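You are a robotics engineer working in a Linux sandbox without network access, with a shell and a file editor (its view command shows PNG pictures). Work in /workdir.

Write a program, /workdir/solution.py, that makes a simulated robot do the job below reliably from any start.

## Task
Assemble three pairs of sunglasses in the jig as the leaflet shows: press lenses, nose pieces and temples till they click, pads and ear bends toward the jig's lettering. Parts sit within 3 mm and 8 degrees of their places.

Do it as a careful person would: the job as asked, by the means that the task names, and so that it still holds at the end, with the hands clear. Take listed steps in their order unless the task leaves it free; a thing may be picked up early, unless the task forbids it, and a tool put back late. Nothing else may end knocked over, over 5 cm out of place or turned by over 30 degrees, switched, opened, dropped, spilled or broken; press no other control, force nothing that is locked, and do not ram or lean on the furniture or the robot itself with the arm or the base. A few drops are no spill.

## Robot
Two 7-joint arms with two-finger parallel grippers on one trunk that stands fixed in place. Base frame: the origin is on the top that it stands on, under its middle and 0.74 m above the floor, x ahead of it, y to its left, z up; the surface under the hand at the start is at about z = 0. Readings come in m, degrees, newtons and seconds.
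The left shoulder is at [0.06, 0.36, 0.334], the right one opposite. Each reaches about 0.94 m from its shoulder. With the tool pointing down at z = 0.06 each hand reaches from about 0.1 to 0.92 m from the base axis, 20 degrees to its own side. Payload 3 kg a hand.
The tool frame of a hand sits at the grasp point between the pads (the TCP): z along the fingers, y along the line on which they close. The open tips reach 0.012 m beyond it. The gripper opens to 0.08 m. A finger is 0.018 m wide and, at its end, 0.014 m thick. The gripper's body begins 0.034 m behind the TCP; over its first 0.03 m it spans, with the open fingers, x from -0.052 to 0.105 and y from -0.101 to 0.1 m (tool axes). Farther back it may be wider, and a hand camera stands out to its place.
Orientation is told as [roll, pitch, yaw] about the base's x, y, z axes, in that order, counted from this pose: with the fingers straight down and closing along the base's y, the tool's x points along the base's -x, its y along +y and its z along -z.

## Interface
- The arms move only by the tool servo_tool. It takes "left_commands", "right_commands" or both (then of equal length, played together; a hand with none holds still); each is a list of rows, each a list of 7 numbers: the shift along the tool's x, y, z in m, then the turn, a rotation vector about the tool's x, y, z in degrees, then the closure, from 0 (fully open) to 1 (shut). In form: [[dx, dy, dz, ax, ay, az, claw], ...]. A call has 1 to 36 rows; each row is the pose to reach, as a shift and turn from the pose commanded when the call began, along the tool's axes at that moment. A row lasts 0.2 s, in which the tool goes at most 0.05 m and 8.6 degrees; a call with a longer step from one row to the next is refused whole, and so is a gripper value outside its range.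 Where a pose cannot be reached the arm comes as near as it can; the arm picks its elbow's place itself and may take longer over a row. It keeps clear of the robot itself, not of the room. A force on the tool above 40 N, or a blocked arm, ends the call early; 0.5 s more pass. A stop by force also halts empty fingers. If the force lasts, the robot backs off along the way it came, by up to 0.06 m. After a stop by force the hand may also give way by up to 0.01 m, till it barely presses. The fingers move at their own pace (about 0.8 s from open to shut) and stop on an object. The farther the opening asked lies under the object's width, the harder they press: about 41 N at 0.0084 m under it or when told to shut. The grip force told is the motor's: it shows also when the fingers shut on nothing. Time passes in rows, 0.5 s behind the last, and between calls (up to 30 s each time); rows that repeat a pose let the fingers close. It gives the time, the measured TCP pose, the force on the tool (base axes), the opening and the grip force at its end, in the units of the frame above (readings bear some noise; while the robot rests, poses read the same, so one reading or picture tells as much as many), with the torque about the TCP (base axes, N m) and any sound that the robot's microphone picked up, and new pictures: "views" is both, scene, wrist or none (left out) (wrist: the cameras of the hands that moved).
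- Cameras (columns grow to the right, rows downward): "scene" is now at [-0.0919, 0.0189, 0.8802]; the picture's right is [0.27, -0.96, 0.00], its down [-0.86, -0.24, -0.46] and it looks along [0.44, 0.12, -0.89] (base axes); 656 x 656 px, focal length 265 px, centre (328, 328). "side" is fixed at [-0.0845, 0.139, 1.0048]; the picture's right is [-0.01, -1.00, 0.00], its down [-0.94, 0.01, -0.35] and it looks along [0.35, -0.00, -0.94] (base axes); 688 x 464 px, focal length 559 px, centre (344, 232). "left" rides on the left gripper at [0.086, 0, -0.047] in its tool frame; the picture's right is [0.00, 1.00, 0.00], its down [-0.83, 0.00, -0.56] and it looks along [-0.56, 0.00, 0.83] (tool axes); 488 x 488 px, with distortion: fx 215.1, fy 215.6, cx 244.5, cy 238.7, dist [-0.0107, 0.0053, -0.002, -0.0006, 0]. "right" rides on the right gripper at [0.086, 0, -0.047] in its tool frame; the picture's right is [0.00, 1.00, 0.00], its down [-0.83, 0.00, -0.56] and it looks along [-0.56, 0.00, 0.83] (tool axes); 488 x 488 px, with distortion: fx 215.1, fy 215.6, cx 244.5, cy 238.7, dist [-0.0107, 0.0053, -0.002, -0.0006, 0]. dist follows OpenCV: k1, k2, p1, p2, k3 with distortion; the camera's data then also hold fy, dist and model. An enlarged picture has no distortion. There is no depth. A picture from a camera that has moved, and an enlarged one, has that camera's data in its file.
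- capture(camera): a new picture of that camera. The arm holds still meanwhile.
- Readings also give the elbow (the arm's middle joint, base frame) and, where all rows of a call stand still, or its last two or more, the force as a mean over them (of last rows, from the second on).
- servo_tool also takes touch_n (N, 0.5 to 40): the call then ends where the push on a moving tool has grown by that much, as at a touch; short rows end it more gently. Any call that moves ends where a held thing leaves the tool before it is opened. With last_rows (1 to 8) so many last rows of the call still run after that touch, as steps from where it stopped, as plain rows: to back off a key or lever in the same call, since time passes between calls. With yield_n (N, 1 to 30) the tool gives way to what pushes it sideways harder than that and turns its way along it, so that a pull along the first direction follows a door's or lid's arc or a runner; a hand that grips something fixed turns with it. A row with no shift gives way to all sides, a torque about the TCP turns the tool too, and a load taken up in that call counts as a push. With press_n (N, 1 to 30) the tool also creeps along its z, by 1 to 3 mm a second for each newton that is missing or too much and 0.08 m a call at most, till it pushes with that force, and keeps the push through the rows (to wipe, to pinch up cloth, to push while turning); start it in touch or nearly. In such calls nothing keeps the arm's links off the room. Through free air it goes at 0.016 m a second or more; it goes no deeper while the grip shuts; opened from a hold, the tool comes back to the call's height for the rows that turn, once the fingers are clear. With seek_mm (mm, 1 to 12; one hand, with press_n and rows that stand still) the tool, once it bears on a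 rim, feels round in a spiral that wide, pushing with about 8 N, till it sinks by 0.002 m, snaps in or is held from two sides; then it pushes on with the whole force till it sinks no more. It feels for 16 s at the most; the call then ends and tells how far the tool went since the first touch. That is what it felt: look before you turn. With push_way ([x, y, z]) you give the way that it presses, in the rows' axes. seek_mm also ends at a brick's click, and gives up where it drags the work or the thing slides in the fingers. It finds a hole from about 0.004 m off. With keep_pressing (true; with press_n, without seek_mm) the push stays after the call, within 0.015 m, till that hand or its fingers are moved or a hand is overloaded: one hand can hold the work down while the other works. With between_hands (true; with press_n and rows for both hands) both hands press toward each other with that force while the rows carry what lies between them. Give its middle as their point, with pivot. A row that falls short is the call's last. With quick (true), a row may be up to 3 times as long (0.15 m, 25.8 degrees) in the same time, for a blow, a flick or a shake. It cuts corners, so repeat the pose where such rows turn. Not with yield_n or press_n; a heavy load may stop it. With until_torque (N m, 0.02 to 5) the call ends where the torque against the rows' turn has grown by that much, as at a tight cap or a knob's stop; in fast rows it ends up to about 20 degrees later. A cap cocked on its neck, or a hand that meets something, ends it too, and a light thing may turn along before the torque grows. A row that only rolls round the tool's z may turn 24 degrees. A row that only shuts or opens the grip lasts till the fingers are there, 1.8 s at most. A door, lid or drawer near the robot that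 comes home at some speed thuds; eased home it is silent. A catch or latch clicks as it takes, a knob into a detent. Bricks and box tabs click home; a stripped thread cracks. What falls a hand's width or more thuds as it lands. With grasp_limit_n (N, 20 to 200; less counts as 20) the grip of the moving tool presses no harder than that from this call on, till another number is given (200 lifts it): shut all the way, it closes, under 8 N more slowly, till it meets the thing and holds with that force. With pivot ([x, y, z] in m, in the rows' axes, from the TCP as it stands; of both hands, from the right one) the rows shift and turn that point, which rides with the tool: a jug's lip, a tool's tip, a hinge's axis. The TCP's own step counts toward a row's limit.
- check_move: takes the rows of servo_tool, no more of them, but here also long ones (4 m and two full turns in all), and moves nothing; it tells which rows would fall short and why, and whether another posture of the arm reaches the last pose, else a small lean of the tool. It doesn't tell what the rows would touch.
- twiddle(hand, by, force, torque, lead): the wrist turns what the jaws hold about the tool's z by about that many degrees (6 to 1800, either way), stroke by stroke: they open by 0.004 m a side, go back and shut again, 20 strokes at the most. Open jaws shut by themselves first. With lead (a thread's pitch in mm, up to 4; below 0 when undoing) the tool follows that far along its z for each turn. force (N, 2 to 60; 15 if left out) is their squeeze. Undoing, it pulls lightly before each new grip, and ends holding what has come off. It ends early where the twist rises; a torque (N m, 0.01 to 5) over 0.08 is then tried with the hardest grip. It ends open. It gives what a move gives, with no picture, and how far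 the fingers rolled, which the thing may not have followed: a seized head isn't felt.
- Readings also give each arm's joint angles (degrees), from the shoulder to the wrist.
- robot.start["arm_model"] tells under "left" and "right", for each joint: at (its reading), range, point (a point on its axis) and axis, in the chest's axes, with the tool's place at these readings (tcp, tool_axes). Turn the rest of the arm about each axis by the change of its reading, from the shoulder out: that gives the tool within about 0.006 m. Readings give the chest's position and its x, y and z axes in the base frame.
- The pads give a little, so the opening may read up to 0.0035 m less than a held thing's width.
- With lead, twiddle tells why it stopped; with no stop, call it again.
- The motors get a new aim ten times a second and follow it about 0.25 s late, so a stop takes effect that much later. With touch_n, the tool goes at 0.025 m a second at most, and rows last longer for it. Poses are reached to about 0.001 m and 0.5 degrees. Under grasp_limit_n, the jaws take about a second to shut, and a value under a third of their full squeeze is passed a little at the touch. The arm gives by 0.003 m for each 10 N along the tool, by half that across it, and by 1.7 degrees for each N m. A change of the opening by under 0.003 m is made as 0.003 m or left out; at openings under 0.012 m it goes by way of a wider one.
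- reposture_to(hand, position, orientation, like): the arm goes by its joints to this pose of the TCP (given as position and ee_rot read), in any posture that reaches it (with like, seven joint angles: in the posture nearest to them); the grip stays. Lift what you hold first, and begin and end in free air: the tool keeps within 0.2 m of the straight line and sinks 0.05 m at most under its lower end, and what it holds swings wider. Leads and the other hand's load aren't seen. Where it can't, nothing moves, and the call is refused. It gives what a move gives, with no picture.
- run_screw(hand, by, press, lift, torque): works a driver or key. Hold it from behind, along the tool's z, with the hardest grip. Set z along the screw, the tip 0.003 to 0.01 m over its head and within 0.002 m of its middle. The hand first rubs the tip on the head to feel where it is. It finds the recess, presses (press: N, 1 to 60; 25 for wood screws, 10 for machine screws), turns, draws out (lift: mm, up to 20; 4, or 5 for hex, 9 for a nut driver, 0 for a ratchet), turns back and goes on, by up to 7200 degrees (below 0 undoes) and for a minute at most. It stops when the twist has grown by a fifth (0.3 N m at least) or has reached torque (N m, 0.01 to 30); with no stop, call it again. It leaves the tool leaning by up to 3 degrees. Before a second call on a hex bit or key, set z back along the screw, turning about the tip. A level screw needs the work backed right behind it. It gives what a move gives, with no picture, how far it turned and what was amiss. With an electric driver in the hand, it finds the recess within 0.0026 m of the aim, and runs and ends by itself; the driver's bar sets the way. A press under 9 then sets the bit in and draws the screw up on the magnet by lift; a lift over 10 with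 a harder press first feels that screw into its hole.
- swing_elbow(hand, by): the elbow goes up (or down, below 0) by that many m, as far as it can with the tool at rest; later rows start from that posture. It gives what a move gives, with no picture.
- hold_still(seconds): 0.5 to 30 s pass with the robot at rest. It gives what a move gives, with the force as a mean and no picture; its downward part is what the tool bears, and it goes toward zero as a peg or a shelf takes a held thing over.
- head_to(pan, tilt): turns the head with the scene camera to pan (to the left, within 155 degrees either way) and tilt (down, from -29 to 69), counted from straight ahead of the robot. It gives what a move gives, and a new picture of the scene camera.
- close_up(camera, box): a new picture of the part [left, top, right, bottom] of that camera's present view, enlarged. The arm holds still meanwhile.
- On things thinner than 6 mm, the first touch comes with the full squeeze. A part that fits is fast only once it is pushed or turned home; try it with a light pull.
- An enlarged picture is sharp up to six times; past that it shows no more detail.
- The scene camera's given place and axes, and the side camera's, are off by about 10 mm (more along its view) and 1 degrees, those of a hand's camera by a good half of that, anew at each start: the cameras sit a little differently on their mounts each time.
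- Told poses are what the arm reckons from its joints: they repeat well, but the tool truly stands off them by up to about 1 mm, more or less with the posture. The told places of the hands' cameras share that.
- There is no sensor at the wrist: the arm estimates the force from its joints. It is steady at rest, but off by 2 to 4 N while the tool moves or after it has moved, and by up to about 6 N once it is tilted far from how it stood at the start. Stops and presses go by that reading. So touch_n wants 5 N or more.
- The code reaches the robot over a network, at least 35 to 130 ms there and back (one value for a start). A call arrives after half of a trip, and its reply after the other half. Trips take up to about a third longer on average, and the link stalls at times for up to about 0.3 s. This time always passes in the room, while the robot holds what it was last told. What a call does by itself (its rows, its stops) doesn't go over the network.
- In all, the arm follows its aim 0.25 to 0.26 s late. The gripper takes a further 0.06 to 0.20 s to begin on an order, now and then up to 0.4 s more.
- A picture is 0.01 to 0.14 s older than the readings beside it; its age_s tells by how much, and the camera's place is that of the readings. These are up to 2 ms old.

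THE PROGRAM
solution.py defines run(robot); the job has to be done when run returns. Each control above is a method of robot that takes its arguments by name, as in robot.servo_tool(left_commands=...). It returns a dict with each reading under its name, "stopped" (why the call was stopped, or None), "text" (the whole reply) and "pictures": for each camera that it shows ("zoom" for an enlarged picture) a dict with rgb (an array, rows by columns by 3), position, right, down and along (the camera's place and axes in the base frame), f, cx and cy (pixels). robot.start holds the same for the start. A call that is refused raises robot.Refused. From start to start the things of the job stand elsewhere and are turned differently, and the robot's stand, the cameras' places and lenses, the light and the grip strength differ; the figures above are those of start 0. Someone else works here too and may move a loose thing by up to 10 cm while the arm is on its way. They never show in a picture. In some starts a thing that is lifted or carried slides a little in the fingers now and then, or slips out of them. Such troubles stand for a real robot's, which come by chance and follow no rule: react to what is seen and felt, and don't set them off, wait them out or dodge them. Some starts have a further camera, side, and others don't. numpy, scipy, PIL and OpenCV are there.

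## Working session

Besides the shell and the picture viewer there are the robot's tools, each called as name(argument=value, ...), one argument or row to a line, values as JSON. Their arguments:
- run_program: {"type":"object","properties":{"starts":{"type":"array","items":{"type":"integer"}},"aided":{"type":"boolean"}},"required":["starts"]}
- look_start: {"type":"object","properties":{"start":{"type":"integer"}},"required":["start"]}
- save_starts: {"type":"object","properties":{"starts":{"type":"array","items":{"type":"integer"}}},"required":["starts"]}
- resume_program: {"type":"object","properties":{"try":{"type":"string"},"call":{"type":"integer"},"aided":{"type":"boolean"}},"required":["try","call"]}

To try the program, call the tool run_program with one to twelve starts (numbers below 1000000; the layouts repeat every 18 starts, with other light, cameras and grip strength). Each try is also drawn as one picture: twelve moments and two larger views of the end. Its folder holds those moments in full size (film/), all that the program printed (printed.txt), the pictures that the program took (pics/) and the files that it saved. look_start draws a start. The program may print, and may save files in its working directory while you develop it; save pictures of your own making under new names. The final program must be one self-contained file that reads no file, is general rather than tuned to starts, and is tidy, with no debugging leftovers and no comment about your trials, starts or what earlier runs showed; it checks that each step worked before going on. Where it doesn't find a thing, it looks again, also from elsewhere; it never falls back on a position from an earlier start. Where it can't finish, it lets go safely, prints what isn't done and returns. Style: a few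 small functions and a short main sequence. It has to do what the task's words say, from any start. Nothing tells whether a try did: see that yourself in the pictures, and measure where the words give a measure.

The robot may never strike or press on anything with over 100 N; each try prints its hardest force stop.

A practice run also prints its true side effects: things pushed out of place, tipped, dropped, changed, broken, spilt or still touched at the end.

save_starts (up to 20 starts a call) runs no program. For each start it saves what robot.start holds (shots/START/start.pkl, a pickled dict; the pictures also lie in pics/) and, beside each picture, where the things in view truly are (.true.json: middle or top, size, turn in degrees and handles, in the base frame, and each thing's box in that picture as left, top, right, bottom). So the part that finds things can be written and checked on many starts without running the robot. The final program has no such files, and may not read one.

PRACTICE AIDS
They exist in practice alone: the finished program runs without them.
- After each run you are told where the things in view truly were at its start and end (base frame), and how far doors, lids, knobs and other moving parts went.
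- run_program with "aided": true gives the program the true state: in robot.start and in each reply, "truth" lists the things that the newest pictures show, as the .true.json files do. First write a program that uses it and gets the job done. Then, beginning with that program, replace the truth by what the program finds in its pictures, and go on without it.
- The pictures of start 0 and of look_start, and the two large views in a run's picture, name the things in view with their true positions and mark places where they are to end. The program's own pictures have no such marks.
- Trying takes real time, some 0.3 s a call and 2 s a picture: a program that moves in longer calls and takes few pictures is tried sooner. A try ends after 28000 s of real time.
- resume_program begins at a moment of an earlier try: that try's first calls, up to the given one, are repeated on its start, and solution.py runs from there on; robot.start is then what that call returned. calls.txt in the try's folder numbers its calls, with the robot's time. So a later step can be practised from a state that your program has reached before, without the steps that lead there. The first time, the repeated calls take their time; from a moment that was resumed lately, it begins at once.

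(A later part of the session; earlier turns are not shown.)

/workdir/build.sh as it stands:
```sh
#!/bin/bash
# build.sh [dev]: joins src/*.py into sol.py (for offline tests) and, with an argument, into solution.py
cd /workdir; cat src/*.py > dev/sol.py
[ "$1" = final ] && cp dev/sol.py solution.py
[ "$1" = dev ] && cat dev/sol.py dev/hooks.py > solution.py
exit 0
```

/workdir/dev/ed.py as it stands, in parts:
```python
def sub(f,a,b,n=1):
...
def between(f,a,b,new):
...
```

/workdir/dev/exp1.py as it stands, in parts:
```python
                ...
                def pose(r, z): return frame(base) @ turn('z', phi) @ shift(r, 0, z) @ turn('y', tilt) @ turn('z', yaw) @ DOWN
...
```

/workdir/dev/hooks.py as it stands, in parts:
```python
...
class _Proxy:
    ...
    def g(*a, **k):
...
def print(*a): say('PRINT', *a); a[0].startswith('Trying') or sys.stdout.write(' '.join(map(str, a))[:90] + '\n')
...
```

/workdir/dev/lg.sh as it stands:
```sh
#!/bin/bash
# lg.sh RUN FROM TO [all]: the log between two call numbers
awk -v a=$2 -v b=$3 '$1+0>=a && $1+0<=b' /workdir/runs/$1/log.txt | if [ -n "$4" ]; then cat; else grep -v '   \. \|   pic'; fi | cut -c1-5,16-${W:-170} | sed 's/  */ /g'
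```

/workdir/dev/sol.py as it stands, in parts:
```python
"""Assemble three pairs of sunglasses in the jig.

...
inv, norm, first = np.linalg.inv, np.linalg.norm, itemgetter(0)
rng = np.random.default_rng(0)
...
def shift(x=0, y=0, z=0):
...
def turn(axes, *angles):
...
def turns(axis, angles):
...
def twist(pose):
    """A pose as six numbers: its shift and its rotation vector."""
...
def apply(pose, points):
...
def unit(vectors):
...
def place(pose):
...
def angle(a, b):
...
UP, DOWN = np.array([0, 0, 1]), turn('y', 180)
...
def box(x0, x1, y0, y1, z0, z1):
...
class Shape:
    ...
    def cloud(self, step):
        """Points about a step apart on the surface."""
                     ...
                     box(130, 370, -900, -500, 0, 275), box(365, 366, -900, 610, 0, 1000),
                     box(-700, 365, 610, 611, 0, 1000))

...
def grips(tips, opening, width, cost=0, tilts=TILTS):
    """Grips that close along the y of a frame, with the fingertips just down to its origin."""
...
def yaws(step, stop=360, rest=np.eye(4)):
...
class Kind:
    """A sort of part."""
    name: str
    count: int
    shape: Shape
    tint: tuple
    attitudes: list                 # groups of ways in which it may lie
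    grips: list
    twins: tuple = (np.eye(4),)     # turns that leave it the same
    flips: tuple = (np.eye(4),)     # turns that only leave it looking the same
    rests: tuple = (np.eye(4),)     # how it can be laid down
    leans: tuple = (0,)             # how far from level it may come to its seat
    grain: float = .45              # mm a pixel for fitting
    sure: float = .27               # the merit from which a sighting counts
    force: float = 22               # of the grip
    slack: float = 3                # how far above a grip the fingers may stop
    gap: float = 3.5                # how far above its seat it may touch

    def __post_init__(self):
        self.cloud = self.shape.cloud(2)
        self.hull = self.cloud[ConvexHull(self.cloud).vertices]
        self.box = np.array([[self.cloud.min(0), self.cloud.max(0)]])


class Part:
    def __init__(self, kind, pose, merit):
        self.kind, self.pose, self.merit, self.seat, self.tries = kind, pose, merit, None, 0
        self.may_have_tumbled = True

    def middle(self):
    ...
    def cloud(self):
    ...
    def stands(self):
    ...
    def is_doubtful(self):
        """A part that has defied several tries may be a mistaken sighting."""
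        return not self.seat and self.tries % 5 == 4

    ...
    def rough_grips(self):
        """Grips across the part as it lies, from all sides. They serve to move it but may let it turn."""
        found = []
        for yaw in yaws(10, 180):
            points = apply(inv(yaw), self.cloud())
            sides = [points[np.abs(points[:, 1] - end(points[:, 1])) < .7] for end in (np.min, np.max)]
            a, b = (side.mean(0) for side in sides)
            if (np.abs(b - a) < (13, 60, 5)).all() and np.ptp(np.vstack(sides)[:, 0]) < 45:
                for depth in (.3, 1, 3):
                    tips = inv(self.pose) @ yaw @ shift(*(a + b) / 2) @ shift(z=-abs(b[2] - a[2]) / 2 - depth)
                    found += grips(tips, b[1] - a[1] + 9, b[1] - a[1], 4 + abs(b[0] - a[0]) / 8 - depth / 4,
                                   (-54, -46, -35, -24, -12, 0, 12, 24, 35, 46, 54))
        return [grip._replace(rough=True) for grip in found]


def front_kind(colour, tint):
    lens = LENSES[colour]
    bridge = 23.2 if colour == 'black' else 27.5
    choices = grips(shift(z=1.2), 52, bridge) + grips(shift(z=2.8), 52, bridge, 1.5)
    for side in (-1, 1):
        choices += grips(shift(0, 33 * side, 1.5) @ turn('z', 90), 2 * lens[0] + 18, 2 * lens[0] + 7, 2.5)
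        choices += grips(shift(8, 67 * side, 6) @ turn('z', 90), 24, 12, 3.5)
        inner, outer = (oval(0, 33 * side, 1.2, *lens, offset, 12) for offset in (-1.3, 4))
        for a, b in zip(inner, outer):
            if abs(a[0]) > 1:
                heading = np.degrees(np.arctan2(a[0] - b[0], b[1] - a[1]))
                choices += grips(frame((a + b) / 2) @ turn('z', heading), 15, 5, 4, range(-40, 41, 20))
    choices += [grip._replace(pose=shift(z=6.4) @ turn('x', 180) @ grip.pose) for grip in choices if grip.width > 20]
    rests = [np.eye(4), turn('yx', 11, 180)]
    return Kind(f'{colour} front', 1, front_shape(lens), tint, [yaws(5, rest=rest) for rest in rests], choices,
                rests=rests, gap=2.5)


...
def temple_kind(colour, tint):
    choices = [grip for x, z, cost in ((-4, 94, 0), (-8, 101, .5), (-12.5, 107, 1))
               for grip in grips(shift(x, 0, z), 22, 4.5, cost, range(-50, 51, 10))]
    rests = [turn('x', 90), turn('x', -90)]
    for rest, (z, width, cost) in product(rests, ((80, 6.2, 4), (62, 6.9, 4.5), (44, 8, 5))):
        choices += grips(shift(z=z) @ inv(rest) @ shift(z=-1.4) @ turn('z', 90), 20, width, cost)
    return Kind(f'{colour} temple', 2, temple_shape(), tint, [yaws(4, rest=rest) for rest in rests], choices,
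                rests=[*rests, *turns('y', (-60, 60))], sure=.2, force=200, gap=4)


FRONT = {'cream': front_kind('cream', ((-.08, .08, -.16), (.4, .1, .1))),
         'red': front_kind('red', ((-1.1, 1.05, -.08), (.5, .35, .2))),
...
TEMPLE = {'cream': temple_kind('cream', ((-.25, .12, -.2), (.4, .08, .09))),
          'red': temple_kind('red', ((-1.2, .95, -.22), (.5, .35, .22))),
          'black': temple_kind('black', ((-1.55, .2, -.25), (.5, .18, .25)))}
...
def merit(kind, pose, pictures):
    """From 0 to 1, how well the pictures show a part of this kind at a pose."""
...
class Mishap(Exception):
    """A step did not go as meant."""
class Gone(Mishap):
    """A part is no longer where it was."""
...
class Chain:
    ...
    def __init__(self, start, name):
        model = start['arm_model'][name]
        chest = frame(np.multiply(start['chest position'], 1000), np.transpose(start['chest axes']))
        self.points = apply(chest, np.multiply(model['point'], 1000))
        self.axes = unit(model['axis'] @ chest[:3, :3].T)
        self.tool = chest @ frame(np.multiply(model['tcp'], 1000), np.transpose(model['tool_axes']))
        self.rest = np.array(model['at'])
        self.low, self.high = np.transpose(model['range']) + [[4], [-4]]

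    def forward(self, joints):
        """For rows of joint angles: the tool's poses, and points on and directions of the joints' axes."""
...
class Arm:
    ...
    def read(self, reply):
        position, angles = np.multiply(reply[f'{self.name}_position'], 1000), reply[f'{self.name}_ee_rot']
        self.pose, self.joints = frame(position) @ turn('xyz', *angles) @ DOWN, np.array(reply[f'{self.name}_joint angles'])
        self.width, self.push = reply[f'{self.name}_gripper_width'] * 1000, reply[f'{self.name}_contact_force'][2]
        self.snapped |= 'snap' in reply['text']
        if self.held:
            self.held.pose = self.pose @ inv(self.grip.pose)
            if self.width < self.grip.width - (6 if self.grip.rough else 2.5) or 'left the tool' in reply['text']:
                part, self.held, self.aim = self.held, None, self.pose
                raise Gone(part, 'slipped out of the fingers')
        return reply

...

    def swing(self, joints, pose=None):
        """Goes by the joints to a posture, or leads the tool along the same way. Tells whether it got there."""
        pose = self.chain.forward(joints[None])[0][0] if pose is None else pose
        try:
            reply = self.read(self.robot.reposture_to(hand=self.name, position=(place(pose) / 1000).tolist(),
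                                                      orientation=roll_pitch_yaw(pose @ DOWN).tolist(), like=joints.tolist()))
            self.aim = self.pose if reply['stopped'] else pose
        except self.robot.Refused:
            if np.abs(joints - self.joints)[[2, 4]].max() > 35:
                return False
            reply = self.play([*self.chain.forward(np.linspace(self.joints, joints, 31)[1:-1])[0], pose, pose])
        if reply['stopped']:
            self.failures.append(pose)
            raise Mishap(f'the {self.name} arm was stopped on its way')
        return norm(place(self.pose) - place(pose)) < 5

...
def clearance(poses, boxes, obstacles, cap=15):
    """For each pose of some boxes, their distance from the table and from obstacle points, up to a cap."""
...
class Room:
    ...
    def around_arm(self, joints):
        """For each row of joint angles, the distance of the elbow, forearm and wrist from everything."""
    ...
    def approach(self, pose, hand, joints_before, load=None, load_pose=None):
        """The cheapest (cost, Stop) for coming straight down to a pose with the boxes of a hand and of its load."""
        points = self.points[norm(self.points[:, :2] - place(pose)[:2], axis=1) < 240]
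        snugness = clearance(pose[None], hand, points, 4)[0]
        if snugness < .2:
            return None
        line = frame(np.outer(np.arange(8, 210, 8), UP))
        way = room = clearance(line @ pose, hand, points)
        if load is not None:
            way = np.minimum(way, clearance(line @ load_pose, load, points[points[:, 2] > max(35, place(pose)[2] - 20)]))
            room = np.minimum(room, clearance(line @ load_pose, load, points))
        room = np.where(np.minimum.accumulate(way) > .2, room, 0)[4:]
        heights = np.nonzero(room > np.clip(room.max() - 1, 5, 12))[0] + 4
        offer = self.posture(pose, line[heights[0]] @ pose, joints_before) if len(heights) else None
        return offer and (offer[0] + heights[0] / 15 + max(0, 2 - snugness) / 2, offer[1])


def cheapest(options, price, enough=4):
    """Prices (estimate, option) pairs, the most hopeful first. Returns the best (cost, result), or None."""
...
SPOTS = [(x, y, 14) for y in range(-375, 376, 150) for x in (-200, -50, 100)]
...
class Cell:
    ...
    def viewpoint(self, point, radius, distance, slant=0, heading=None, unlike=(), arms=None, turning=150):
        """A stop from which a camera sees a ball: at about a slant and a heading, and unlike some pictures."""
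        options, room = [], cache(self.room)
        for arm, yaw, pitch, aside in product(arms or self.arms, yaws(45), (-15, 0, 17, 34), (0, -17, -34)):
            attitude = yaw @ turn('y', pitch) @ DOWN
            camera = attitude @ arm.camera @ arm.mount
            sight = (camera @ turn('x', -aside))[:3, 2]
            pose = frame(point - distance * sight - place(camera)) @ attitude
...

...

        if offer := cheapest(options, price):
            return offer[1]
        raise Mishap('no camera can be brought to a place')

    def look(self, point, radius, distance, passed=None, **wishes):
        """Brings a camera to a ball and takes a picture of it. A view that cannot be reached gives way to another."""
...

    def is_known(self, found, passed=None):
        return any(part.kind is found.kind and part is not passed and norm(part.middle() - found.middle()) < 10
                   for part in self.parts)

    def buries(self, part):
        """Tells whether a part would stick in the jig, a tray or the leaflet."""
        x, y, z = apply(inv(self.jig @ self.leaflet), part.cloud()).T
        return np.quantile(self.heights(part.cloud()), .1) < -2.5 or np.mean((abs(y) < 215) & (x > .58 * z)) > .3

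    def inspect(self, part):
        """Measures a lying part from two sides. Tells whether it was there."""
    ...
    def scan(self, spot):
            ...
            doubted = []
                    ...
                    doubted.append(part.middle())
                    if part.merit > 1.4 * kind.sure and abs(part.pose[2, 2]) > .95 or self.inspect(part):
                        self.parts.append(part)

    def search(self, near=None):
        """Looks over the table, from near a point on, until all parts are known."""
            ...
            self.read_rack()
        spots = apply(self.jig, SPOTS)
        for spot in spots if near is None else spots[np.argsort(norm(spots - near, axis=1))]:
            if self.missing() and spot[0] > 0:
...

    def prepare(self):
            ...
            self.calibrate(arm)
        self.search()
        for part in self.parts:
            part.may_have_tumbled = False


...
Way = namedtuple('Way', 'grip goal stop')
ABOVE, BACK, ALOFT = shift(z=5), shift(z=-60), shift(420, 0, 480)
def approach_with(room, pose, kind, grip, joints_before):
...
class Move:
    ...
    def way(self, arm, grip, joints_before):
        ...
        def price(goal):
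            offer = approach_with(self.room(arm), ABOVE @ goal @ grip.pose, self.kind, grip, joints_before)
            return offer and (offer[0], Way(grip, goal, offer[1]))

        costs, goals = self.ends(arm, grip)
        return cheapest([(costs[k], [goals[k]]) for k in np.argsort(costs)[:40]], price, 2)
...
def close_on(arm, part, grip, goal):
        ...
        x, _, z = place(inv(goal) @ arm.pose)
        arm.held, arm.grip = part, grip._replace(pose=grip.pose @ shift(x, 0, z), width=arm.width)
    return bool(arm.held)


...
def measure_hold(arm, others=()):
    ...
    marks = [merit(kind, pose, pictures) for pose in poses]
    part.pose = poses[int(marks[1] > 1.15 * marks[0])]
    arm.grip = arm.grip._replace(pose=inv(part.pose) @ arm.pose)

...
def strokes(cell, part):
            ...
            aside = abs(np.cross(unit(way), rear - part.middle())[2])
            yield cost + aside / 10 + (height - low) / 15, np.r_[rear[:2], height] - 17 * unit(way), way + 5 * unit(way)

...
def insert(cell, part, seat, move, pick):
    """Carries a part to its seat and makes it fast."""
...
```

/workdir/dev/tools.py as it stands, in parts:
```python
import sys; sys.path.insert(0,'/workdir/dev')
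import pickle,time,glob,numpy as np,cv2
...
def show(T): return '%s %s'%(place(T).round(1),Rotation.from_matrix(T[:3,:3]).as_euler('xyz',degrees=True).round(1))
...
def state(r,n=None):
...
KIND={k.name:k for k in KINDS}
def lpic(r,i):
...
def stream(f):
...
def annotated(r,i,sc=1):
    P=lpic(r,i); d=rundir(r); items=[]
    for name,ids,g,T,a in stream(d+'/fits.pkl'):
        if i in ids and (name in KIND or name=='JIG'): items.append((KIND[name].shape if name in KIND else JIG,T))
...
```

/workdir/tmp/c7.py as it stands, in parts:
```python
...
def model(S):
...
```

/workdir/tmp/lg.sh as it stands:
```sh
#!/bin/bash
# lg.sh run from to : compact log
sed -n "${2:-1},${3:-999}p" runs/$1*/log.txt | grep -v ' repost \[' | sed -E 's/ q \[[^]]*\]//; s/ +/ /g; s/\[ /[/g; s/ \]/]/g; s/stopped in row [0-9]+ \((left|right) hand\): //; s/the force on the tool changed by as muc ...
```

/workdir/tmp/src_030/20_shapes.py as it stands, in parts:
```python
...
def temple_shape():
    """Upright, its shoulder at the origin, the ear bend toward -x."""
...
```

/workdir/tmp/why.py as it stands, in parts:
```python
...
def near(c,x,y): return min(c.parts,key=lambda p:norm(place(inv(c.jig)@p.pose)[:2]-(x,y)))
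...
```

```bash
cd /workdir && W=200 dev/lg.sh 033_start49 704 723 all | grep -v 'sight\|fit' | cut -c1-160; W=200 dev/lg.sh 033_start49 823 836 all | grep -v 'sight\|fit' | cut -c1-160; W=200 dev/lg.sh 033_start49 345 382 all | grep -v 'sight\|pic' | cut -c1-160
```

```text
 704 . repos r [365.7 222.3 78.1] [ 0 0 17] F [-1 0 0] w19.3 q[ 62 39 0 102 0 40 45] 
 705 pic 163 r
 706 pic 164 r
 706 HOLD nose piece [ 0.6 0.6 0.5 -0.7 0.3 0. ]
 707 . servo r [364.6 222.7 78.2] [ 1 0 18] F [-1 2 0] w19.3 
 708 . servo r {'touch_n': 8} [364.6 222.4 49. ] [ 1 0 18] F [ 0 -3 0] w19.3 
 709 . servo r {'touch_n': 6} [365.1 222.7 34.5] [ 1 0 18] F [-1 0 1] w19.3 STOP l changed by as much as was asked; the commanded pose now lies on the row's lin
 709 GAP nose piece 1.4
 710 . servo r [365.1 222.6 34.3] [ 1 0 18] F [-1 0 0] w19.9 
 711 . servo r [365.1 222.7 34.3] [ 1 0 18] F [-1 0 0] w29.7 
 712 . servo r [364.8 222.6 78.5] [ 1 0 18] F [ 0 0 -1] w29.7 
 713 . servo r [364.8 222.7 78.3] [ 1 0 18] F [ 0 0 -1] w0.0 
 714 . repos r [374. 220.2 85.5] [ 0 0 18] F [-2 0 -1] w0.0 q[ 61 38 1 102 0 40 44] 
 715 . servo r [374.2 220.3 85.8] [ 0 0 18] F [-2 0 -1] w0.0 
 716 . servo r {'touch_n': 8} [373.8 220.2 56.5] [ 0 0 18] F [-1 -1 0] w0.0 
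 717 . servo r {'touch_n': 6} [374.5 220.6 42.6] [ 0 0 18] F [-1 -2 0] w0.0 STOP l changed by as much as was asked; the commanded pose now lies on the row's lin
 718 . servo r {'press_n': 12} [375.5 222.7 42.3] [ 0 0 18] F [ 0 -2 12] w0.0 
 719 . servo r {'press_n': 18} [375.5 222.7 42.2] [ 0 0 18] F [-2 -5 18] w0.0 
 720 . servo r {'press_n': 24} [375.4 222.4 41.4] [ 0 0 18] F [-3 -8 23] w0.0 heard: snap 
 721 . servo r [375.4 222.4 41.4] [ 0 0 18] F [ 0 -1 10] w0.0 
 722 . servo r [374.9 220.7 78.7] [ 0 0 18] F [-1 -1 1] w0.0 
 723 . servo r [374.8 220.5 85.5] [ 0 0 18] F [-2 0 0] w0.0 
 723 PRESSED nose piece True
 723 DONE nose piece [ 8. 0. 23.8][ 0. 0. -0.]
 723 WORK nose piece black (80, 0, 23.8)
 823 pic 179 l
 824 . repos r [ 350. -360.1 699.4] [0 0 0] F [-2 0 0] w0.8 q[ 0 -31 0 92 0 119 0] 
 824 PRINT Trying again: no camera can be brought to a place.
 825 . servo l [298.5 287.1 197.1] [ 0 20 0] F [ 1 0 -1] w4.5 
 826 . servo l [299.3 287.6 217.1] [ 0 20 0] F [ 0 -1 0] w4.5 
 827 . servo l [298.9 287.7 237.1] [ 0 20 0] F [ 1 -2 0] w4.5 
 828 . servo l [299. 287.2 256.7] [ 0 20 0] F [ 1 -1 0] w4.5 
 829 . servo l [299. 287.2 256.6] [ 0 20 0] F [ 1 -1 0] w4.5 
 830 . servo l {'touch_n': 8} [300.4 287.3 138.9] [ 0 20 0] F [1 0 2] w4.5 STOP l changed by as much as was asked; the commanded pose now lies on the row's line
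 830 GAP cream temple 23.2
 831 . servo l [298.9 287.7 139. ] [ 0 20 0] F [ 1 -2 0] w4.8 
 832 . servo l [298.9 287.7 139. ] [ 0 20 0] F [ 1 -1 0] w21.8 
 833 . servo l [299.6 287.9 256.6] [ 0 20 0] F [ 0 -1 -1] w21.8 
 834 . servo l [299.6 287.8 256.5] [ 0 20 0] F [ 0 -1 -1] w0.0 
 834 WORK cream temple cream (-64, 66.5, 25.4)
 834 plan cream temple right cost 0.5 open 22 pick [-70.5 66.7 144.9][-0.2 0.1 0.1]
 835 . repos l [386.9 310.9 485.2] [-2 10 -1] F [ 0 -1 0] w0.0 q[ 6 -34 0 127 3 97 6] 
 836 . repos l [349.9 360.3 700.5] [0 0 0] F [ 0 -1 1] w0.0 q[ 1 -31 0 92 0 119 0] 
 345 fit cream front [97] [-204.7 -139.7 0.1][ 0.2 0.5 -45. ] d [-0.1 -0.4 -0.3 -0.1 0.1 -0.1] sup 0.48
 346 . servo r [161.4 80.1 54.3] [ 0 -1 135] F [-2 -1 -1] w52.1 
 347 . servo r {'touch_n': 8} [161.3 80.1 32. ] [ 0 -1 135] F [-1 0 0] w52.1 
 348 . servo r {'touch_n': 6} [161. 80.4 14.1] [ 0 -1 135] F [-1 -1 0] w52.1 
 349 . servo r {'grasp_limit_n': 22} [161. 80.8 14.3] [ 0 -1 135] F [-2 -1 1] w27.7 
 350 . servo r [160.3 80.9 54. ] [ 0 -1 135] F [-2 0 -1] w27.7 
 350 put [-71.8 0. 32.2][ 0. -0. 180.] goal [-72. 0. 13.][ 0. 0. -0.]
 351 . repos r [293.8 220.6 72. ] [ 0 0 180] F [ 0 -1 -1] w27.7 q[ 68 35 0 110 0 35 -112] 
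 352 fit JIG [98] [-0.4 -0.3 -0.2][0. 0.1 0.1] d [-0.4 -0.3 -0.2 0. 0.1 0.1] sup 0.69
 353 fit cream front [99] [-73.1 0.1 57.6][-0.2 -0.7 -0.1] d [-0.9 0. -0.2 -0.2 -0.9 -0.1] sup 0.35
 353 fit cream front [99] [-71.9 0.3 58.6][-0.5 7.2 -2. ] d [ 0.3 0.3 0.8 -0.3 7. -1.9] sup 0.38
 353 HOLD cream front [-1.9 0.4 0.9 0.3 7. -1.9]
 354 . servo r [291.7 219.7 71.8] [ 0 7 -178] F [-1 -1 -1] w27.7 
 355 . servo r {'touch_n': 8} [291.9 220.1 42.1] [ 0 7 -178] F [-1 -1 1] w27.7 
 356 . servo r {'touch_n': 6} [291.5 220.6 29.5] [ 0 7 -178] F [-2 0 1] w27.4 STOP l changed by as much as was asked; the commanded pose now lies on the row's l
 356 GAP cream front 3.3
 357 . servo r [291.8 219.5 72.3] [ 0 7 -178] F [-2 0 -1] w27.4 
 358 fit JIG [100] [-0.2 -0.2 0. ][ 0. 0. -0.] d [-0.2 -0.2 0. 0. 0. -0. ] sup 0.66
 359 fit cream front [101] [-70.4 -0.5 59.8][-0.2 0.3 1.3] d [ 1.9 0.1 0.8 -0.2 0.2 1.2] sup 0.26
 359 fit cream front [101] [-70.9 -1.2 62.6][ 0.3 9.4 -0.2] d [ 1.4 -0.5 3.6 0.2 9.3 -0.3] sup 0.30
 359 HOLD cream front [-2. 0. 0.6 0.1 0.2 1.2]
 360 . servo r [290.5 219.7 71.4] [ 0 7 -179] F [-2 0 -2] w27.4 
 361 . servo r {'touch_n': 8} [290.6 219.4 41.5] [ 0 7 -179] F [-1 0 0] w27.4 
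 362 . servo r {'touch_n': 6} [290.6 219.7 29.3] [ -1 7 -179] F [-1 -1 1] w27.4 STOP l changed by as much as was asked; the commanded pose now lies on the row's
 362 GAP cream front 3.8
 363 . servo r [289.9 219.3 71.9] [ 0 7 -179] F [-2 -1 0] w27.4 
 364 fit JIG [102] [-0.2 -0.5 0.2][-0. 0. -0.] d [-0.2 -0.5 0.2 -0. 0. -0. ] sup 0.69
 365 fit cream front [103] [-73.3 -1.4 60. ][-0.4 5.3 1.1] d [-1.1 -0.6 0.5 -0.2 5.2 1.1] sup 0.25
 365 fit cream front [103] [-72.9 -0.1 61.9][-1.6 9.1 2.4] d [-0.7 0.7 2.5 -1.5 9. 2.5] sup 0.28
 365 HOLD cream front [-0.1 -0.6 0.8 0. 5.2 1.1]
 366 . repos r [289.8 220.5 69.9] [ -1 12 180] F [-3 0 0] w27.4 q[ 63 35 6 112 -29 31 -87] 
 366 PRINT Trying again: a cream front does not go down.
 367 . servo r [289.7 220.3 89.5] [ -1 12 180] F [-1 0 1] w27.4 
 367 put [-207.4 -137.4 16.7][ -0.7 12.4 134.6] goal [-205. -140. 0.][ 0. 0. -45.]
 368 . repos r [158.1 83.2 64.7] [ -1 12 135] F [-2 0 0] w27.4 q[ 75 18 3 140 -24 30 -35] 
 369 fit JIG [104] [-0.1 -0.2 -0. ][-0. -0. 0.] d [-0.1 -0.2 -0. -0. -0. 0. ] sup 0.00
 370 fit cream front [105] [-205.9 -138.8 53.9][ 0.5 2.6 -44.2] d [-1.7 0.3 0.9 0.5 2.8 0.5] sup 0.26
 370 fit cream front [105] [-204.6 -139.2 54. ][ 0.6 8.6 -44.9] d [-0.4 0.9 0.9 0.5 8.7 -0.2] sup 0.29
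 370 HOLD cream front [-1.5 0.8 1.2 -0.4 8.7 -0.4]
 371 . servo r [158.5 83.6 84.9] [ 0 12 135] F [-2 1 -2] w27.4 
 371 put [-200.3 -99.3 15.2][-0.1 21.1 -0.1] goal [-205. -100. 0.][ 0. 0. 180.]
 372 . repos r [161. 98.3 68.7] [ 3 10 68] F [ 0 -1 -1] w27.4 q[ 72 20 5 136 6 34 4] 
 373 . repos r [165.2 121.5 54.6] [ 0 21 0] F [ 0 -1 0] w27.4 q[ 69 24 5 132 34 35 44] 
 374 fit JIG [106] [-0.2 -1. -0.1][ 0. -0. 0.] d [-0.2 -1. -0.1 0. -0. 0. ] sup 0.00
 375 fit cream front [107] [-204.9 -99.3 44.5][ -0.2 0.4 -179.8] d [-0.3 -0.6 0. 0. 0.6 0.1] sup 0.28
 375 fit cream front [107] [-204.6 -99.5 43.3][ -1.5 0.2 -180. ] d [-0.5 -0.4 -1.1 -1.3 0.3 -0. ] sup 0.27
 375 HOLD cream front [ 0.1 -0.6 0.1 -0.1 0.6 0.1]
 376 . servo r [165.3 121.5 54.6] [ 0 22 0] F [-2 -1 0] w27.4 
 377 . servo r {'touch_n': 8} [165.3 121. 26.5] [ 0 22 0] F [-1 0 0] w27.4 
 378 . servo r {'touch_n': 6} [165. 120.7 17.3] [ 0 22 0] F [-1 0 2] w27.4 STOP l changed by as much as was asked; the commanded pose now lies on the row's line
 378 GAP cream front 7.2
 379 . servo r [165. 120.7 17.2] [ 0 22 0] F [-1 0 2] w27.4 
 380 . servo r [165. 120.7 17.2] [ 0 22 0] F [-2 0 2] w51.5 
 381 . servo r [164.6 120.9 55.3] [ 0 22 0] F [-1 -1 -1] w51.5 
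 382 . servo r [164.6 120.9 55.1] [ 0 22 0] F [-1 -1 -1] w0.0 
 382 WORK cream front cream (-72, 0, 13)
```

```bash
cd /workdir && python - <<'E'
import re,glob,numpy as np
np.set_printoptions(precision=1,suppress=True,linewidth=200)
rows=[]
for f in sorted(glob.glob('runs/0[23]*/log.txt')):
    prev=None;work=''
    for l in open(f):
        if 'WORK' in l: work=l.split()[4:6]
        m=re.search(r"servo (\w) (\{.*?\})? *\[(.*?)\] \[(.*?)\] F \[(.*?)\]",l)
        if m:
            p=np.array(m[3].split(),float); o=m[2] or ''
            if "'press_n': 12" in o and prev is not None: rows.append((f[5:-8],l.split()[0],work[-1],m[1],p-prev[0],np.array(m[5].split(),float),prev[1]))
            prev=(p,'STOP' in l)
D=np.array([r[4] for r in rows]); n=np.hypot(D[:,0],D[:,1]); print(len(D),np.quantile(n,[.1,.25,.5,.75,.9,.97,1]))
for k in ('lens','piece','temple'):
    s=[i for i,r in enumerate(rows) if r[2]==k]; print(k,len(s),np.quantile(n[s],[.1,.5,.75,.9,1]))
for i in np.argsort(-n)[:14]: print(rows[i])
print(np.sort([n[i] for i,r in enumerate(rows) if r[2]=='piece']))
E
grep -h "press_n': 12" runs/033_start49/log.txt | head -3 | cut -c1-300
```

```text
371 [0.1 0.2 0.4 0.7 1.  1.3 3.1]
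lens 222 [0.1 0.4 0.6 0.9 3.1]
piece 74 [0.1 0.3 0.4 0.6 2.3]
temple 75 [0.3 0.7 0.9 1.1 1.6]
('025_start31', '708', 'lens', 'l', array([-3.1,  0.5,  2.7]), array([-5.,  1., -2.]), True)
('033_start49', '718', 'piece', 'r', array([ 1. ,  2.1, -0.3]), array([ 0., -2., 12.]), True)
('024_start22', '444', 'lens', 'l', array([ 1. , -1.3, -1.3]), array([ 0., -1.,  1.]), True)
('024_start20', '330', 'lens', 'l', array([ 0.5, -1.5,  0. ]), array([-1.,  2., 14.]), True)
('030_start47', '768', 'temple', 'l', array([ 0.9, -1.3, -0.4]), array([-2.,  0., 12.]), True)
('024_start22', '779', 'temple', 'r', array([ 0.3,  1.5, -1.4]), array([-3.,  0., 11.]), True)
('030_start52', '816', 'temple', 'r', array([ 0.4,  1.4, -1.2]), array([-1., -2., 10.]), True)
('024_start35', '391', 'lens', 'r', array([ 1.2,  0.8, -0.3]), array([-3.,  2., 12.]), True)
('024_start19', '261', 'lens', 'l', array([ 0.8, -1.1, -0.3]), array([-1.,  2., 12.]), True)
('025_start31', '571', 'lens', 'r', array([ 0.6,  1.2, -0.3]), array([-1.,  0., 11.]), True)
('033_start49', '572', 'lens', 'r', array([ 0.3,  1.3, -0.1]), array([-1., -2., 11.]), True)
('030_start43', '745', 'temple', 'l', array([ 0.7, -1.1, -1.4]), array([-2.,  0., 11.]), True)
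('025_start35', '943', 'temple', 'r', array([ 0.7,  1.1, -0.9]), array([-5.,  0., 12.]), True)
('033_start38', '645', 'lens', 'l', array([ 0.8, -1. , -0.5]), array([-3.,  2., 14.]), True)
[0.  0.  0.  0.1 0.1 0.1 0.1 0.1 0.1 0.1 0.1 0.1 0.1 0.1 0.1 0.1 0.1 0.1 0.2 0.2 0.2 0.2 0.2 0.2 0.2 0.2 0.2 0.2 0.2 0.2 0.2 0.2 0.3 0.3 0.3 0.3 0.3 0.3 0.3 0.3 0.3 0.3 0.3 0.3 0.4 0.4 0.4 0.4 0.4
 0.4 0.4 0.4 0.4 0.4 0.4 0.4 0.4 0.5 0.5 0.5 0.5 0.5 0.5 0.6 0.6 0.6 0.6 0.6 0.6 0.8 1.  1.1 1.1 2.3]
 468   874  180    . servo r {'press_n': 12} [294.  189.3  30.2] [ 0  0 89] F [-4 -5 13] w0.0  heard: snap 
 504   938  185    . servo r {'press_n': 12} [294.  255.   31.3] [ 0  0 89] F [-3 -2 12] w0.0   
 539  1000  190    . servo l {'press_n': 12} [365.2 188.1  30.5] [  0   0 -89] F [-2  2 10] w0.0  heard: snap 
```

```bash
cd /workdir && cat > tmp/h1.py <<'E'
import sys; sys.path.insert(0,'/workdir/dev')
from tools import *
import re
n=0
for d in sorted(glob.glob('/workdir/runs/03[03]*')+glob.glob('/workdir/runs/025*')):
    F=stream(d+'/fits.pkl'); L=open(d+'/log.txt').read().split('\n')
    for a,b in zip(F,F[1:]):
        if a[0]==b[0] and a[1]==b[1] and a[0] in KIND and len(b[4])>2 and tuple(b[4][0])==(3,.5,3,1.5,8,2,0):
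            n+=1; k=KIND[a[0]]; dd=twist(inv(a[3])@b[3]); far=norm(apply(a[3],k.hull)-apply(b[3],k.hull),axis=1).max()
            if far>1.8:
                P=[lpic(d,i) for i in a[1]]; m=[merit(k,T,P) for T in (a[3],b[3])]
                if m[1]>1.05*m[0]:
                    j=next(j for j,l in enumerate(L) if 'fit %s %s'%(a[0],a[1]) in l); gap=next((l.split()[-1] for l in L[j:j+14] if 'GAP' in l),'-')
                    key=k.name.replace(' front',' sunglass').replace(' temple',' click'); T=[t for t in P[0].truth or [] if key in t['name']]
                    t=min(T,key=lambda t:norm(np.array(t['centre'])*1e3-place(a[3]))) if T else None
                    e=[(round(float(angle(X[:3,2],UP)),1),round(float(apply(X,k.shape.middle)[0,2]-t['centre'][2]*1e3),1)) for X in (a[3],b[3])] if t else ''
                    print(d[-11:],L[j].split()[0],k.name[-6:],'%.2f %.2f x%.2f'%(m[0],m[1],m[1]/m[0]),'far %.1f'%far,'gap',gap,'true tilt',t and t['tilt'],e)
print(n)
E
python tmp/h1.py
```

```text
025_start12 725 temple 0.17 0.21 x1.24 far 3.2 gap 9.1 true tilt 1 [(1.3, 9.2), (1.3, 6.1)]
025_start12 736 temple 0.24 0.31 x1.31 far 8.3 gap - true tilt 0 [(0.9, 9.6), (0.4, 1.5)]
025_start12 768 temple 0.23 0.30 x1.28 far 3.0 gap -1.4 true tilt 0 [(0.6, -2.0), (0.6, 0.9)]
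025_start14 368 n lens 0.35 0.43 x1.22 far 2.0 gap 3.8 true tilt 1 [(3.3, -0.9), (0.7, -0.1)]
025_start25 231  front 0.20 0.25 x1.24 far 3.2 gap 4.4 true tilt 0 [(2.1, -2.1), (1.2, -1.0)]
025_start25 237  front 0.28 0.31 x1.10 far 3.1 gap 4.6 true tilt 1 [(1.0, -1.2), (1.6, -0.3)]
025_start25 243  front 0.26 0.28 x1.08 far 2.3 gap 5.0 true tilt 1 [(0.4, -1.1), (1.4, -0.5)]
025_start25 284  front 0.24 0.28 x1.16 far 3.4 gap 3.0 true tilt 0 [(0.8, 0.2), (1.6, -0.7)]
025_start25 290  front 0.28 0.32 x1.15 far 4.0 gap 4.9 true tilt 3 [(1.3, 0.4), (2.8, 0.3)]
025_start25 371  front 0.25 0.28 x1.09 far 2.0 gap 4.4 true tilt 0 [(1.2, -1.3), (1.2, -0.8)]
025_start35 723  piece 0.04 0.07 x1.97 far 3.9 gap 6.7 true tilt 0 [(0.8, -0.3), (2.8, 1.5)]
025_start35 743  piece 0.06 0.07 x1.06 far 4.1 gap 2.4 true tilt 2 [(2.3, 1.0), (3.6, -0.9)]
030_start36 280 n lens 0.58 0.75 x1.30 far 1.8 gap 0.0 true tilt 0 [(3.1, -0.7), (0.5, -0.2)]
030_start37 266  front 0.19 0.30 x1.52 far 4.1 gap -0.5 true tilt 10 [(3.1, 0.3), (10.6, 0.5)]
030_start38 258  front 0.27 0.36 x1.35 far 3.3 gap -1.1 true tilt 0 [(2.6, 0.9), (0.0, -0.0)]
030_start39 555 temple 0.31 0.37 x1.19 far 2.2 gap 17.0 true tilt 3 [(3.5, 3.7), (3.2, 1.7)]
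030_start39 651 temple 0.12 0.20 x1.65 far 5.7 gap 1.4 true tilt 2 [(3.7, -0.2), (2.3, 1.2)]
030_start42 246  front 0.13 0.33 x2.50 far 8.3 gap -0.3 true tilt 1 [(0.4, 0.9), (1.6, -0.5)]
030_start43 392  front 0.29 0.32 x1.12 far 2.5 gap 2.4 true tilt 0 [(1.2, 0.1), (1.1, -0.0)]
030_start43 707  piece 0.15 0.16 x1.05 far 4.0 gap 1.3 true tilt 1 [(1.6, -0.2), (4.0, 1.6)]
030_start44 718  piece 0.03 0.05 x1.48 far 6.3 gap 7.5 true tilt 1 [(1.3, 0.7), (3.0, 3.5)]
030_start44 758  piece 0.09 0.15 x1.73 far 2.0 gap 4.4 true tilt 0 [(1.5, 0.7), (3.7, 1.4)]
030_start47 649  piece 0.06 0.08 x1.28 far 3.3 gap 1.3 true tilt 3 [(3.3, 1.7), (1.5, -0.1)]
030_start47 1259 temple 0.18 0.25 x1.37 far 5.2 gap -0.5 true tilt 91 [(92.8, 1.1), (94.0, 0.1)]
030_start52 193  front 0.25 0.35 x1.41 far 4.2 gap 0.2 true tilt 4 [(3.2, -0.2), (4.5, -0.7)]
033_start36 613 n lens 0.54 0.67 x1.25 far 2.2 gap 3.6 true tilt 178 [(178.0, -0.9), (178.4, 0.0)]
033_start36 838 n lens 0.70 0.82 x1.17 far 2.0 gap 0.6 true tilt None 
033_start37 212  front 0.12 0.20 x1.60 far 12.8 gap -0.6 true tilt 6 [(0.8, 1.8), (7.2, -3.1)]
033_start38 591 n lens 0.48 0.60 x1.27 far 1.8 gap 0.4 true tilt 179 [(177.8, -1.3), (179.4, -0.7)]
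033_start38 748 n lens 0.54 0.69 x1.28 far 2.0 gap -0.2 true tilt 180 [(177.2, -1.5), (179.7, -0.6)]
033_start40 926 e lens 0.62 0.76 x1.22 far 1.9 gap 0.1 true tilt 179 [(177.5, -1.2), (179.1, -0.5)]
033_start41 225  front 0.32 0.39 x1.21 far 2.0 gap -0.3 true tilt 1 [(0.7, 0.3), (0.6, 1.0)]
033_start41 700  piece 0.05 0.05 x1.14 far 3.0 gap 3.5 true tilt 0 [(1.3, 44.9), (2.1, 46.2)]
033_start41 739 temple 0.36 0.38 x1.08 far 2.6 gap -0.7 true tilt 3 [(1.2, 57.4), (1.1, 59.9)]
033_start41 799 temple 0.31 0.45 x1.47 far 2.8 gap 1.3 true tilt 0 [(0.5, -1.9), (0.4, 0.8)]
033_start42 304 n lens 0.29 0.33 x1.14 far 1.8 gap - true tilt 76 [(76.9, -0.3), (75.8, -0.1)]
033_start42 781 n lens 0.38 0.50 x1.31 far 1.9 gap -0.2 true tilt 180 [(177.6, -0.9), (179.6, -0.2)]
033_start47 262  front 0.23 0.36 x1.58 far 3.0 gap 1.2 true tilt 4 [(0.4, 0.5), (4.3, 1.1)]
033_start47 652  piece 0.02 0.04 x1.54 far 2.0 gap 1.3 true tilt 1 [(1.4, 0.3), (3.0, -0.3)]
033_start49 353  front 0.11 0.14 x1.34 far 5.2 gap 3.3 true tilt 1 [(0.7, -0.2), (7.2, 0.7)]
033_start49 365  front 0.06 0.06 x1.07 far 4.7 gap - true tilt 0 [(5.3, 47.1), (9.3, 49.0)]
033_start49 375  front 0.03 0.04 x1.08 far 2.9 gap 7.2 true tilt 0 [(0.5, 31.6), (1.6, 30.5)]
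033_start49 1021 temple 0.13 0.34 x2.72 far 11.3 gap - true tilt 63 [(53.1, 2.8), (60.7, 3.9)]
033_start49 1129 temple 0.21 0.39 x1.82 far 4.8 gap 1.5 true tilt 2 [(0.6, 1.5), (2.7, 0.8)]
496
```

```bash
cd /workdir && cat > tmp/w4.py <<'E'
import sys; sys.path.insert(0,'/workdir/tmp')
from why import *
c=state('033_start49',811); L,R=c.arms; print(show(c.jig))
L.joints=np.array([13,-26,1,168,6,58,10.]); L.pose=L.chain.forward(L.joints[None])[0][0]; L.width=4.5; R.width=1
p=near(c,100,335); g=[g for g in p.kind.grips if abs(g.cost-.5)<.01 ][0]; L.held=p; L.grip=g; p.pose=shift(301,286.5,70); c.arm=L
room=c.room(R); print(room.around_arm(R.parked[None]))
for d in (340,400,450,560):
    try: s=c.viewpoint(place(p.pose),115,d,50,np.array([0,1,0]),arms=[R]); print(d,show(s.pose@DOWN),s.joints.round())
    except Mishap as e: print(d,e)
print([show(q.pose) for q in c.parts if q.stands()])
E
python tmp/w4.py
```

```text
[365.7 220.5  -0.1] [ 0.   0.  -0.1]
[521.78]
340 no camera can be brought to a place
400 [302.9  89.2 300.8] [  0. -15.  90.] [ 60. -10.   1. 138.  12.  39. -38.]
450 [303.5  51.5 333.6] [  0. -15.  90.] [ 58. -18.  -0. 141.  11.  44. -40.]
560 [304.7 -31.4 405.9] [  0. -15.  90.] [ 50. -34.  -1. 144.  11.  59. -45.]
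['[265.8 556.4  12.7] [  0.3  -3.1 -89.9]', '[305.5 555.7  12.7] [ -0.1  -3.3 -89.6]', '[346.2 555.3  12.6] [  0.3  -3.1 -90.1]', '[386.3 555.2  12.7] [  0.4  -3.1 -90.4]', '[301.6 154.1  25.3] [ 0.   0.  -0.1]', '[301.  286.5  70. ] [0. 0. 0.]']
```

```bash
cd /workdir && cat dev/ed.py && cat > tmp/e1.py <<'E'
import sys; sys.path.insert(0,'/workdir/dev')
from ed import *
# held part: gone only when the jaws are empty
sub('50','''            if self.width < self.grip.width - (6 if self.grip.rough else 2.5) or 'left the tool' in reply['text']:
                part, self.held, self.aim = self.held, None, self.pose
                raise Gone(part, 'slipped out of the fingers')
''','''            if self.width < 1.2 or 'left the tool' in reply['text']:
                part, self.held, self.aim = self.held, None, self.pose
                raise Gone(part, 'slipped out of the fingers')
            if self.width < self.grip.width - (6 if self.grip.rough else self.held.kind.leeway):
                self.grip, self.aim = self.grip._replace(width=self.width, rough=True), self.pose
                raise Mishap(f'a {self.held.kind.name} has turned in the fingers')
''')
sub('40','''    gap: float = 3.5  ''','''    leeway: float = 2.5             # how far the jaws may close on it as it settles between them
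    gap: float = 3.5  ''')
sub('40','rests=rests, gap=2.5)','rests=rests, leeway=6, gap=2.5)')
sub('50','''        self.low, self.high = np.transpose(model['range']) + [[4], [-4]]
''','''        self.low, self.high = np.transpose(model['range']) + [[4], [-4]]
        self.low[1] = -60       # the arm is not to swing back, where nothing is known of the room
''')
sub('50','''        except self.robot.Refused:
            if np.abs(joints - self.joints)[[2, 4]].max() > 35:
                return False
''','''        except self.robot.Refused:
            if np.abs(joints - self.joints)[[2, 4]].max() > 30:
                return halve and self.swing((self.joints + joints) / 2, None, False) and self.swing(joints, pose, False)
''')
sub('50','def swing(self, joints, pose=None):','def swing(self, joints, pose=None, halve=True):')
sub('40','''        self.may_have_tumbled = True
''','''        self.may_have_tumbled, self.was_held = True, False
''')
sub('40','''        """A part that has defied several tries may be a mistaken sighting."""
        return not self.seat and self.tries % 5 == 4''','''        """A part that has defied several tries to grip it may be a mistaken sighting."""
        return not self.seat and not self.was_held and self.tries % 5 == 4''')
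sub('80','''        arm.held, arm.grip = part, grip._replace(pose=grip.pose @ shift(x, 0, z), width=arm.width)
''','''        arm.held, arm.grip = part, grip._replace(pose=grip.pose @ shift(x, 0, z), width=arm.width)
        part.was_held = True
''')
sub('40','''                    tips = inv(self.pose) @ yaw @ shift(*(a + b) / 2) @ shift(z=-abs(b[2] - a[2]) / 2 - depth)
''','''                    aside = rng.uniform(-4, 4) * (self.tries > 2)
                    tips = inv(self.pose) @ yaw @ shift(*(a + b) / 2) @ shift(aside, 0, -abs(b[2] - a[2]) / 2 - depth)
''')
sub('80','''            yield cost + aside / 10 + (height - low) / 15, np.r_[rear[:2], height] - 17 * unit(way), way + 5 * unit(way)''',
'''            start = np.r_[rear[:2], height] - 17 * unit(way) + rng.uniform(-7, 7) * np.cross(UP, unit(way))
            yield cost + aside / 10 + (height - low) / 15, start, way + 5 * unit(way)''')
# a held part is planned a little higher
sub('80','''            offer = approach_with(self.room(arm), ABOVE @ goal @ grip.pose, self.kind, grip, joints_before)
            return offer and (offer[0], Way(grip, goal, offer[1]))

        costs, goals''','''            offer = approach_with(self.room(arm), above @ goal @ grip.pose, self.kind, grip, joints_before)
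            return offer and (offer[0], Way(grip, goal, offer[1]))

        above = shift(z=2 * (self.part is arm.held)) @ ABOVE
        costs, goals''')
sub('80','part.pose = poses[int(marks[1] > 1.15 * marks[0])]','part.pose = poses[int(marks[1] > 1.15 * marks[0] + .03)]')
sub('60','''        snugness = clearance(pose[None], hand, points, 4)[0]
        if snugness < .2:
            return None
''','''        if clearance(pose[None], hand, points, 1)[0] < .2:
            return None
''')
sub('60','''        return offer and (offer[0] + heights[0] / 15 + max(0, 2 - snugness) / 2, offer[1])''',
'''        snugness = 2 - clearance(shift(z=2) @ pose[None], hand, points, 2)[0]
        return offer and (offer[0] + heights[0] / 15 + 1.2 * snugness, offer[1])''')
sub('70','''        if offer := cheapest(options, price):
            return offer[1]
''','''        if offer := cheapest(options, price):
            return offer[1]
        if distance < 450:
            return self.viewpoint(point, radius, 1.25 * distance, slant, heading, unlike, arms, turning)
''')
sub('70','np.quantile(self.heights(part.cloud()), .1) < -2.5','np.quantile(self.heights(part.cloud()), .1) < -4.5')
sub('70','''    def is_known(self, found, passed=None):
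        return any(part.kind is found.kind and part is not passed and norm(part.middle() - found.middle()) < 10
''','''    def is_known(self, found, passed=None, within=10):
        return any(part.kind is found.kind and part is not passed and norm(part.middle() - found.middle()) < within
''')
sub('70','''                    if part.merit > 1.4 * kind.sure and abs(part.pose[2, 2]) > .95 or self.inspect(part):
''','''                    plain = part.merit > 1.4 * kind.sure and abs(part.pose[2, 2]) > .95 and not self.buries(part)
                    if plain and not self.is_known(part, within=40) or self.inspect(part):
''')
sub('70','''        spots = apply(self.jig, SPOTS)
''','''        spots, self.searches = apply(self.jig, SPOTS) + rng.uniform((-50, -50, 0), (50, 50, 0)) * (self.searches > 0), 1
''')
sub('20','box(-700, 365, 610, 611, 0, 1000)','box(-700, 365, 595, 596, 0, 1000)')
E
python tmp/e1.py; grep -n 'def matches' -A32 src/30_vision.py
```

```text
def sub(f,a,b,n=1):
    import glob
    f=glob.glob(f'/workdir/src/{f}*')[0] if '/' not in f else f
    s=open(f).read(); assert a in s,(f,a); open(f,'w').write(s.replace(a,b,n))
def between(f,a,b,new):
    import glob
    f=glob.glob(f'/workdir/src/{f}*')[0] if '/' not in f else f
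    s=open(f).read(); i=s.index(a); j=s.index(b,i+1) if b else len(s); open(f,'w').write(s[:i]+new+s[j:])
224:def matches(shape, tint, attitudes, picture, point, reach, grain):
225-    """Rough poses within reach of a point, from the best match of outline and colour on."""
226-    size = fft.next_fast_len(int(2 * (reach + 1.3 * shape.radius) / grain))
227-    view = picture.from_above(point, size, grain)
228-    edges = fft.fft2(view.edge_field().astype(np.complex64))
229-    colour = fft.fft2(likeness(view.image, picture.grey, tint))
230-    surround = correlate(colour, view.project(oval(*point, shape.radius, shape.radius)), -.4)
231-    poses, scores = frame(point) @ np.array(attitudes) @ shift(*-shape.middle), []
232-    for pose in poses:
233-        eye = place(inv(pose) @ view.camera)
234-        pixels, normals = edge_pixels(view, pose, *shape.outline(eye, int(12 * shape.radius / grain)))
235-        inside = correlate(colour, view.project(apply(pose, shape.skin(eye, 100))), .6)
236-        scores.append(fft.ifft2(correlate(edges, pixels, normals ** 2) + inside + surround).real)
237-    best, choice = np.max(scores, 0), np.argmax(scores, 0)
238-    rows, columns = np.nonzero(best == cv2.dilate(best, np.ones((9, 9))))
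239-    offsets = np.c_[size / 2 - columns, rows - size / 2, 0 * rows] * grain
240-    return [frame(offsets[k]) @ poses[choice[rows[k], columns[k]]] for k in np.argsort(-best[rows, columns])
241-            if np.abs(offsets[k]).max() <= reach]
242-
243-
```

```bash
cd /workdir && cat > tmp/e2.py <<'E'
import sys; sys.path.insert(0,'/workdir/dev')
from ed import *
sub('70','''        spots, self.searches = apply(self.jig, SPOTS) + rng.uniform((-50, -50, 0), (50, 50, 0)) * (self.searches > 0), 1
''','''        spots = apply(self.jig @ shift(*rng.uniform(-stray, stray, 2)), SPOTS)
''')
sub('70','def search(self, near=None):','def search(self, near=None, stray=45):')
sub('70','''        self.search()
        for part in self.parts:''','''        self.search(stray=0)
        for part in self.parts:''')
between('40','''    rests = [turn('x', 90), turn('x', -90)]''','''FRONT = {''','''    for roll, (z, width, cost) in product(range(0, 360, 90), ((80, 6.2, 4), (62, 6.9, 4.5), (44, 8, 5))):
        across, height = (width, 4.5) if roll % 180 else (4.5, width)
        choices += grips(shift(z=z) @ turn('yz', 90, roll) @ shift(z=.8 - height / 2), 20, across, cost)
    attitudes = [yaws(4, rest=turn('yzx', 6, roll, 90) @ turn('y', 6 * (90 < roll < 270))) for roll in range(0, 360, 45)]
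    return Kind(f'{colour} temple', 2, temple_shape(), tint, attitudes, choices,
                rests=[*turns('x', (90, -90)), *turns('y', (-60, 60))], sure=.2, force=200, gap=4)


''')
E
python tmp/e2.py; ./build.sh dev; python - <<'E'
import sys; sys.path.insert(0,'/workdir/dev')
from tools import *
k=TEMPLE['red']
for g in k.attitudes:
    X=apply(g[0],np.array([[0,0,-6.6],[-2,0,94],[-30,0,138]])); print((X[:,2]-X[0,2]).round(1), g[0][2,:3])
print(k.shape.middle,k.shape.radius)
E
grep -n 'def temple_shape' -A14 src/20_shapes.py
```

```text
[0. 0. 0.] [-0.  1.  0.]
[  0.    6.  -10.4] [0.7  0.71 0.07]
[  0.    8.5 -14.7] [0.99 0.   0.1 ]
[ 0.  13.4  0.5] [ 0.69 -0.71  0.15]
[0. 0. 0.] [ 0. -1.  0.]
[  0.  -13.4  -0.5] [-0.69 -0.71 -0.15]
[ 0.  -8.5 14.7] [-0.99 -0.   -0.1 ]
[ 0.  -6.  10.4] [-0.7   0.71 -0.07]
[-13.7   0.   65.8] 74.852989252267
115:def temple_shape():
116-    """Upright, its shoulder at the origin, the ear bend toward -x."""
117-    shaft = [(0, 0, 4.8), (0, 24, 4.8), (0, 60, 3.45), (0, 88, 3), (-4, 101, 3.4), (-12.5, 116, 4.6),
118-             (-25, 133, 5.4), (-30, 138.2, 2.6)]
119-    return Shape(solid([rectangle(x, 0, z, half, 2) for x, z, half in shaft]), box(-5.2, 5.2, -2.3, 2.3, 3.2, 6.4),
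120-                 solid([rectangle(0, 0, z, 3 - cut, 1.5 - cut) for z, cut in ((-6.6, .8), (-5.6, 0), (0, 0))]))
121-
122-
123-def finger_solids(opening):
124-    """Both fingers in the tool frame: pad, backing and shank."""
125-    tip = [(-5.5, 8.8), (8.7, 8.8), (10.6, 7.9), (12, 5.5)]
126-    sections = [[(z, half, inner, outer) for z, half in tip] for inner, outer in ((0, 9.5), (9.5, 14.5))]
127-    sections.append([(-37, 10.5, 17.8, 27), (-24, 10, 17.8, 26.7), (-5.5, 8.8, 8.4, 15.7)])
128-    return [solid([rectangle(0, side * (opening + inner + outer) / 2, z, half, (outer - inner) / 2)
129-                   for z, half, inner, outer in section]) for section in sections for side in (-1, 1)]
```

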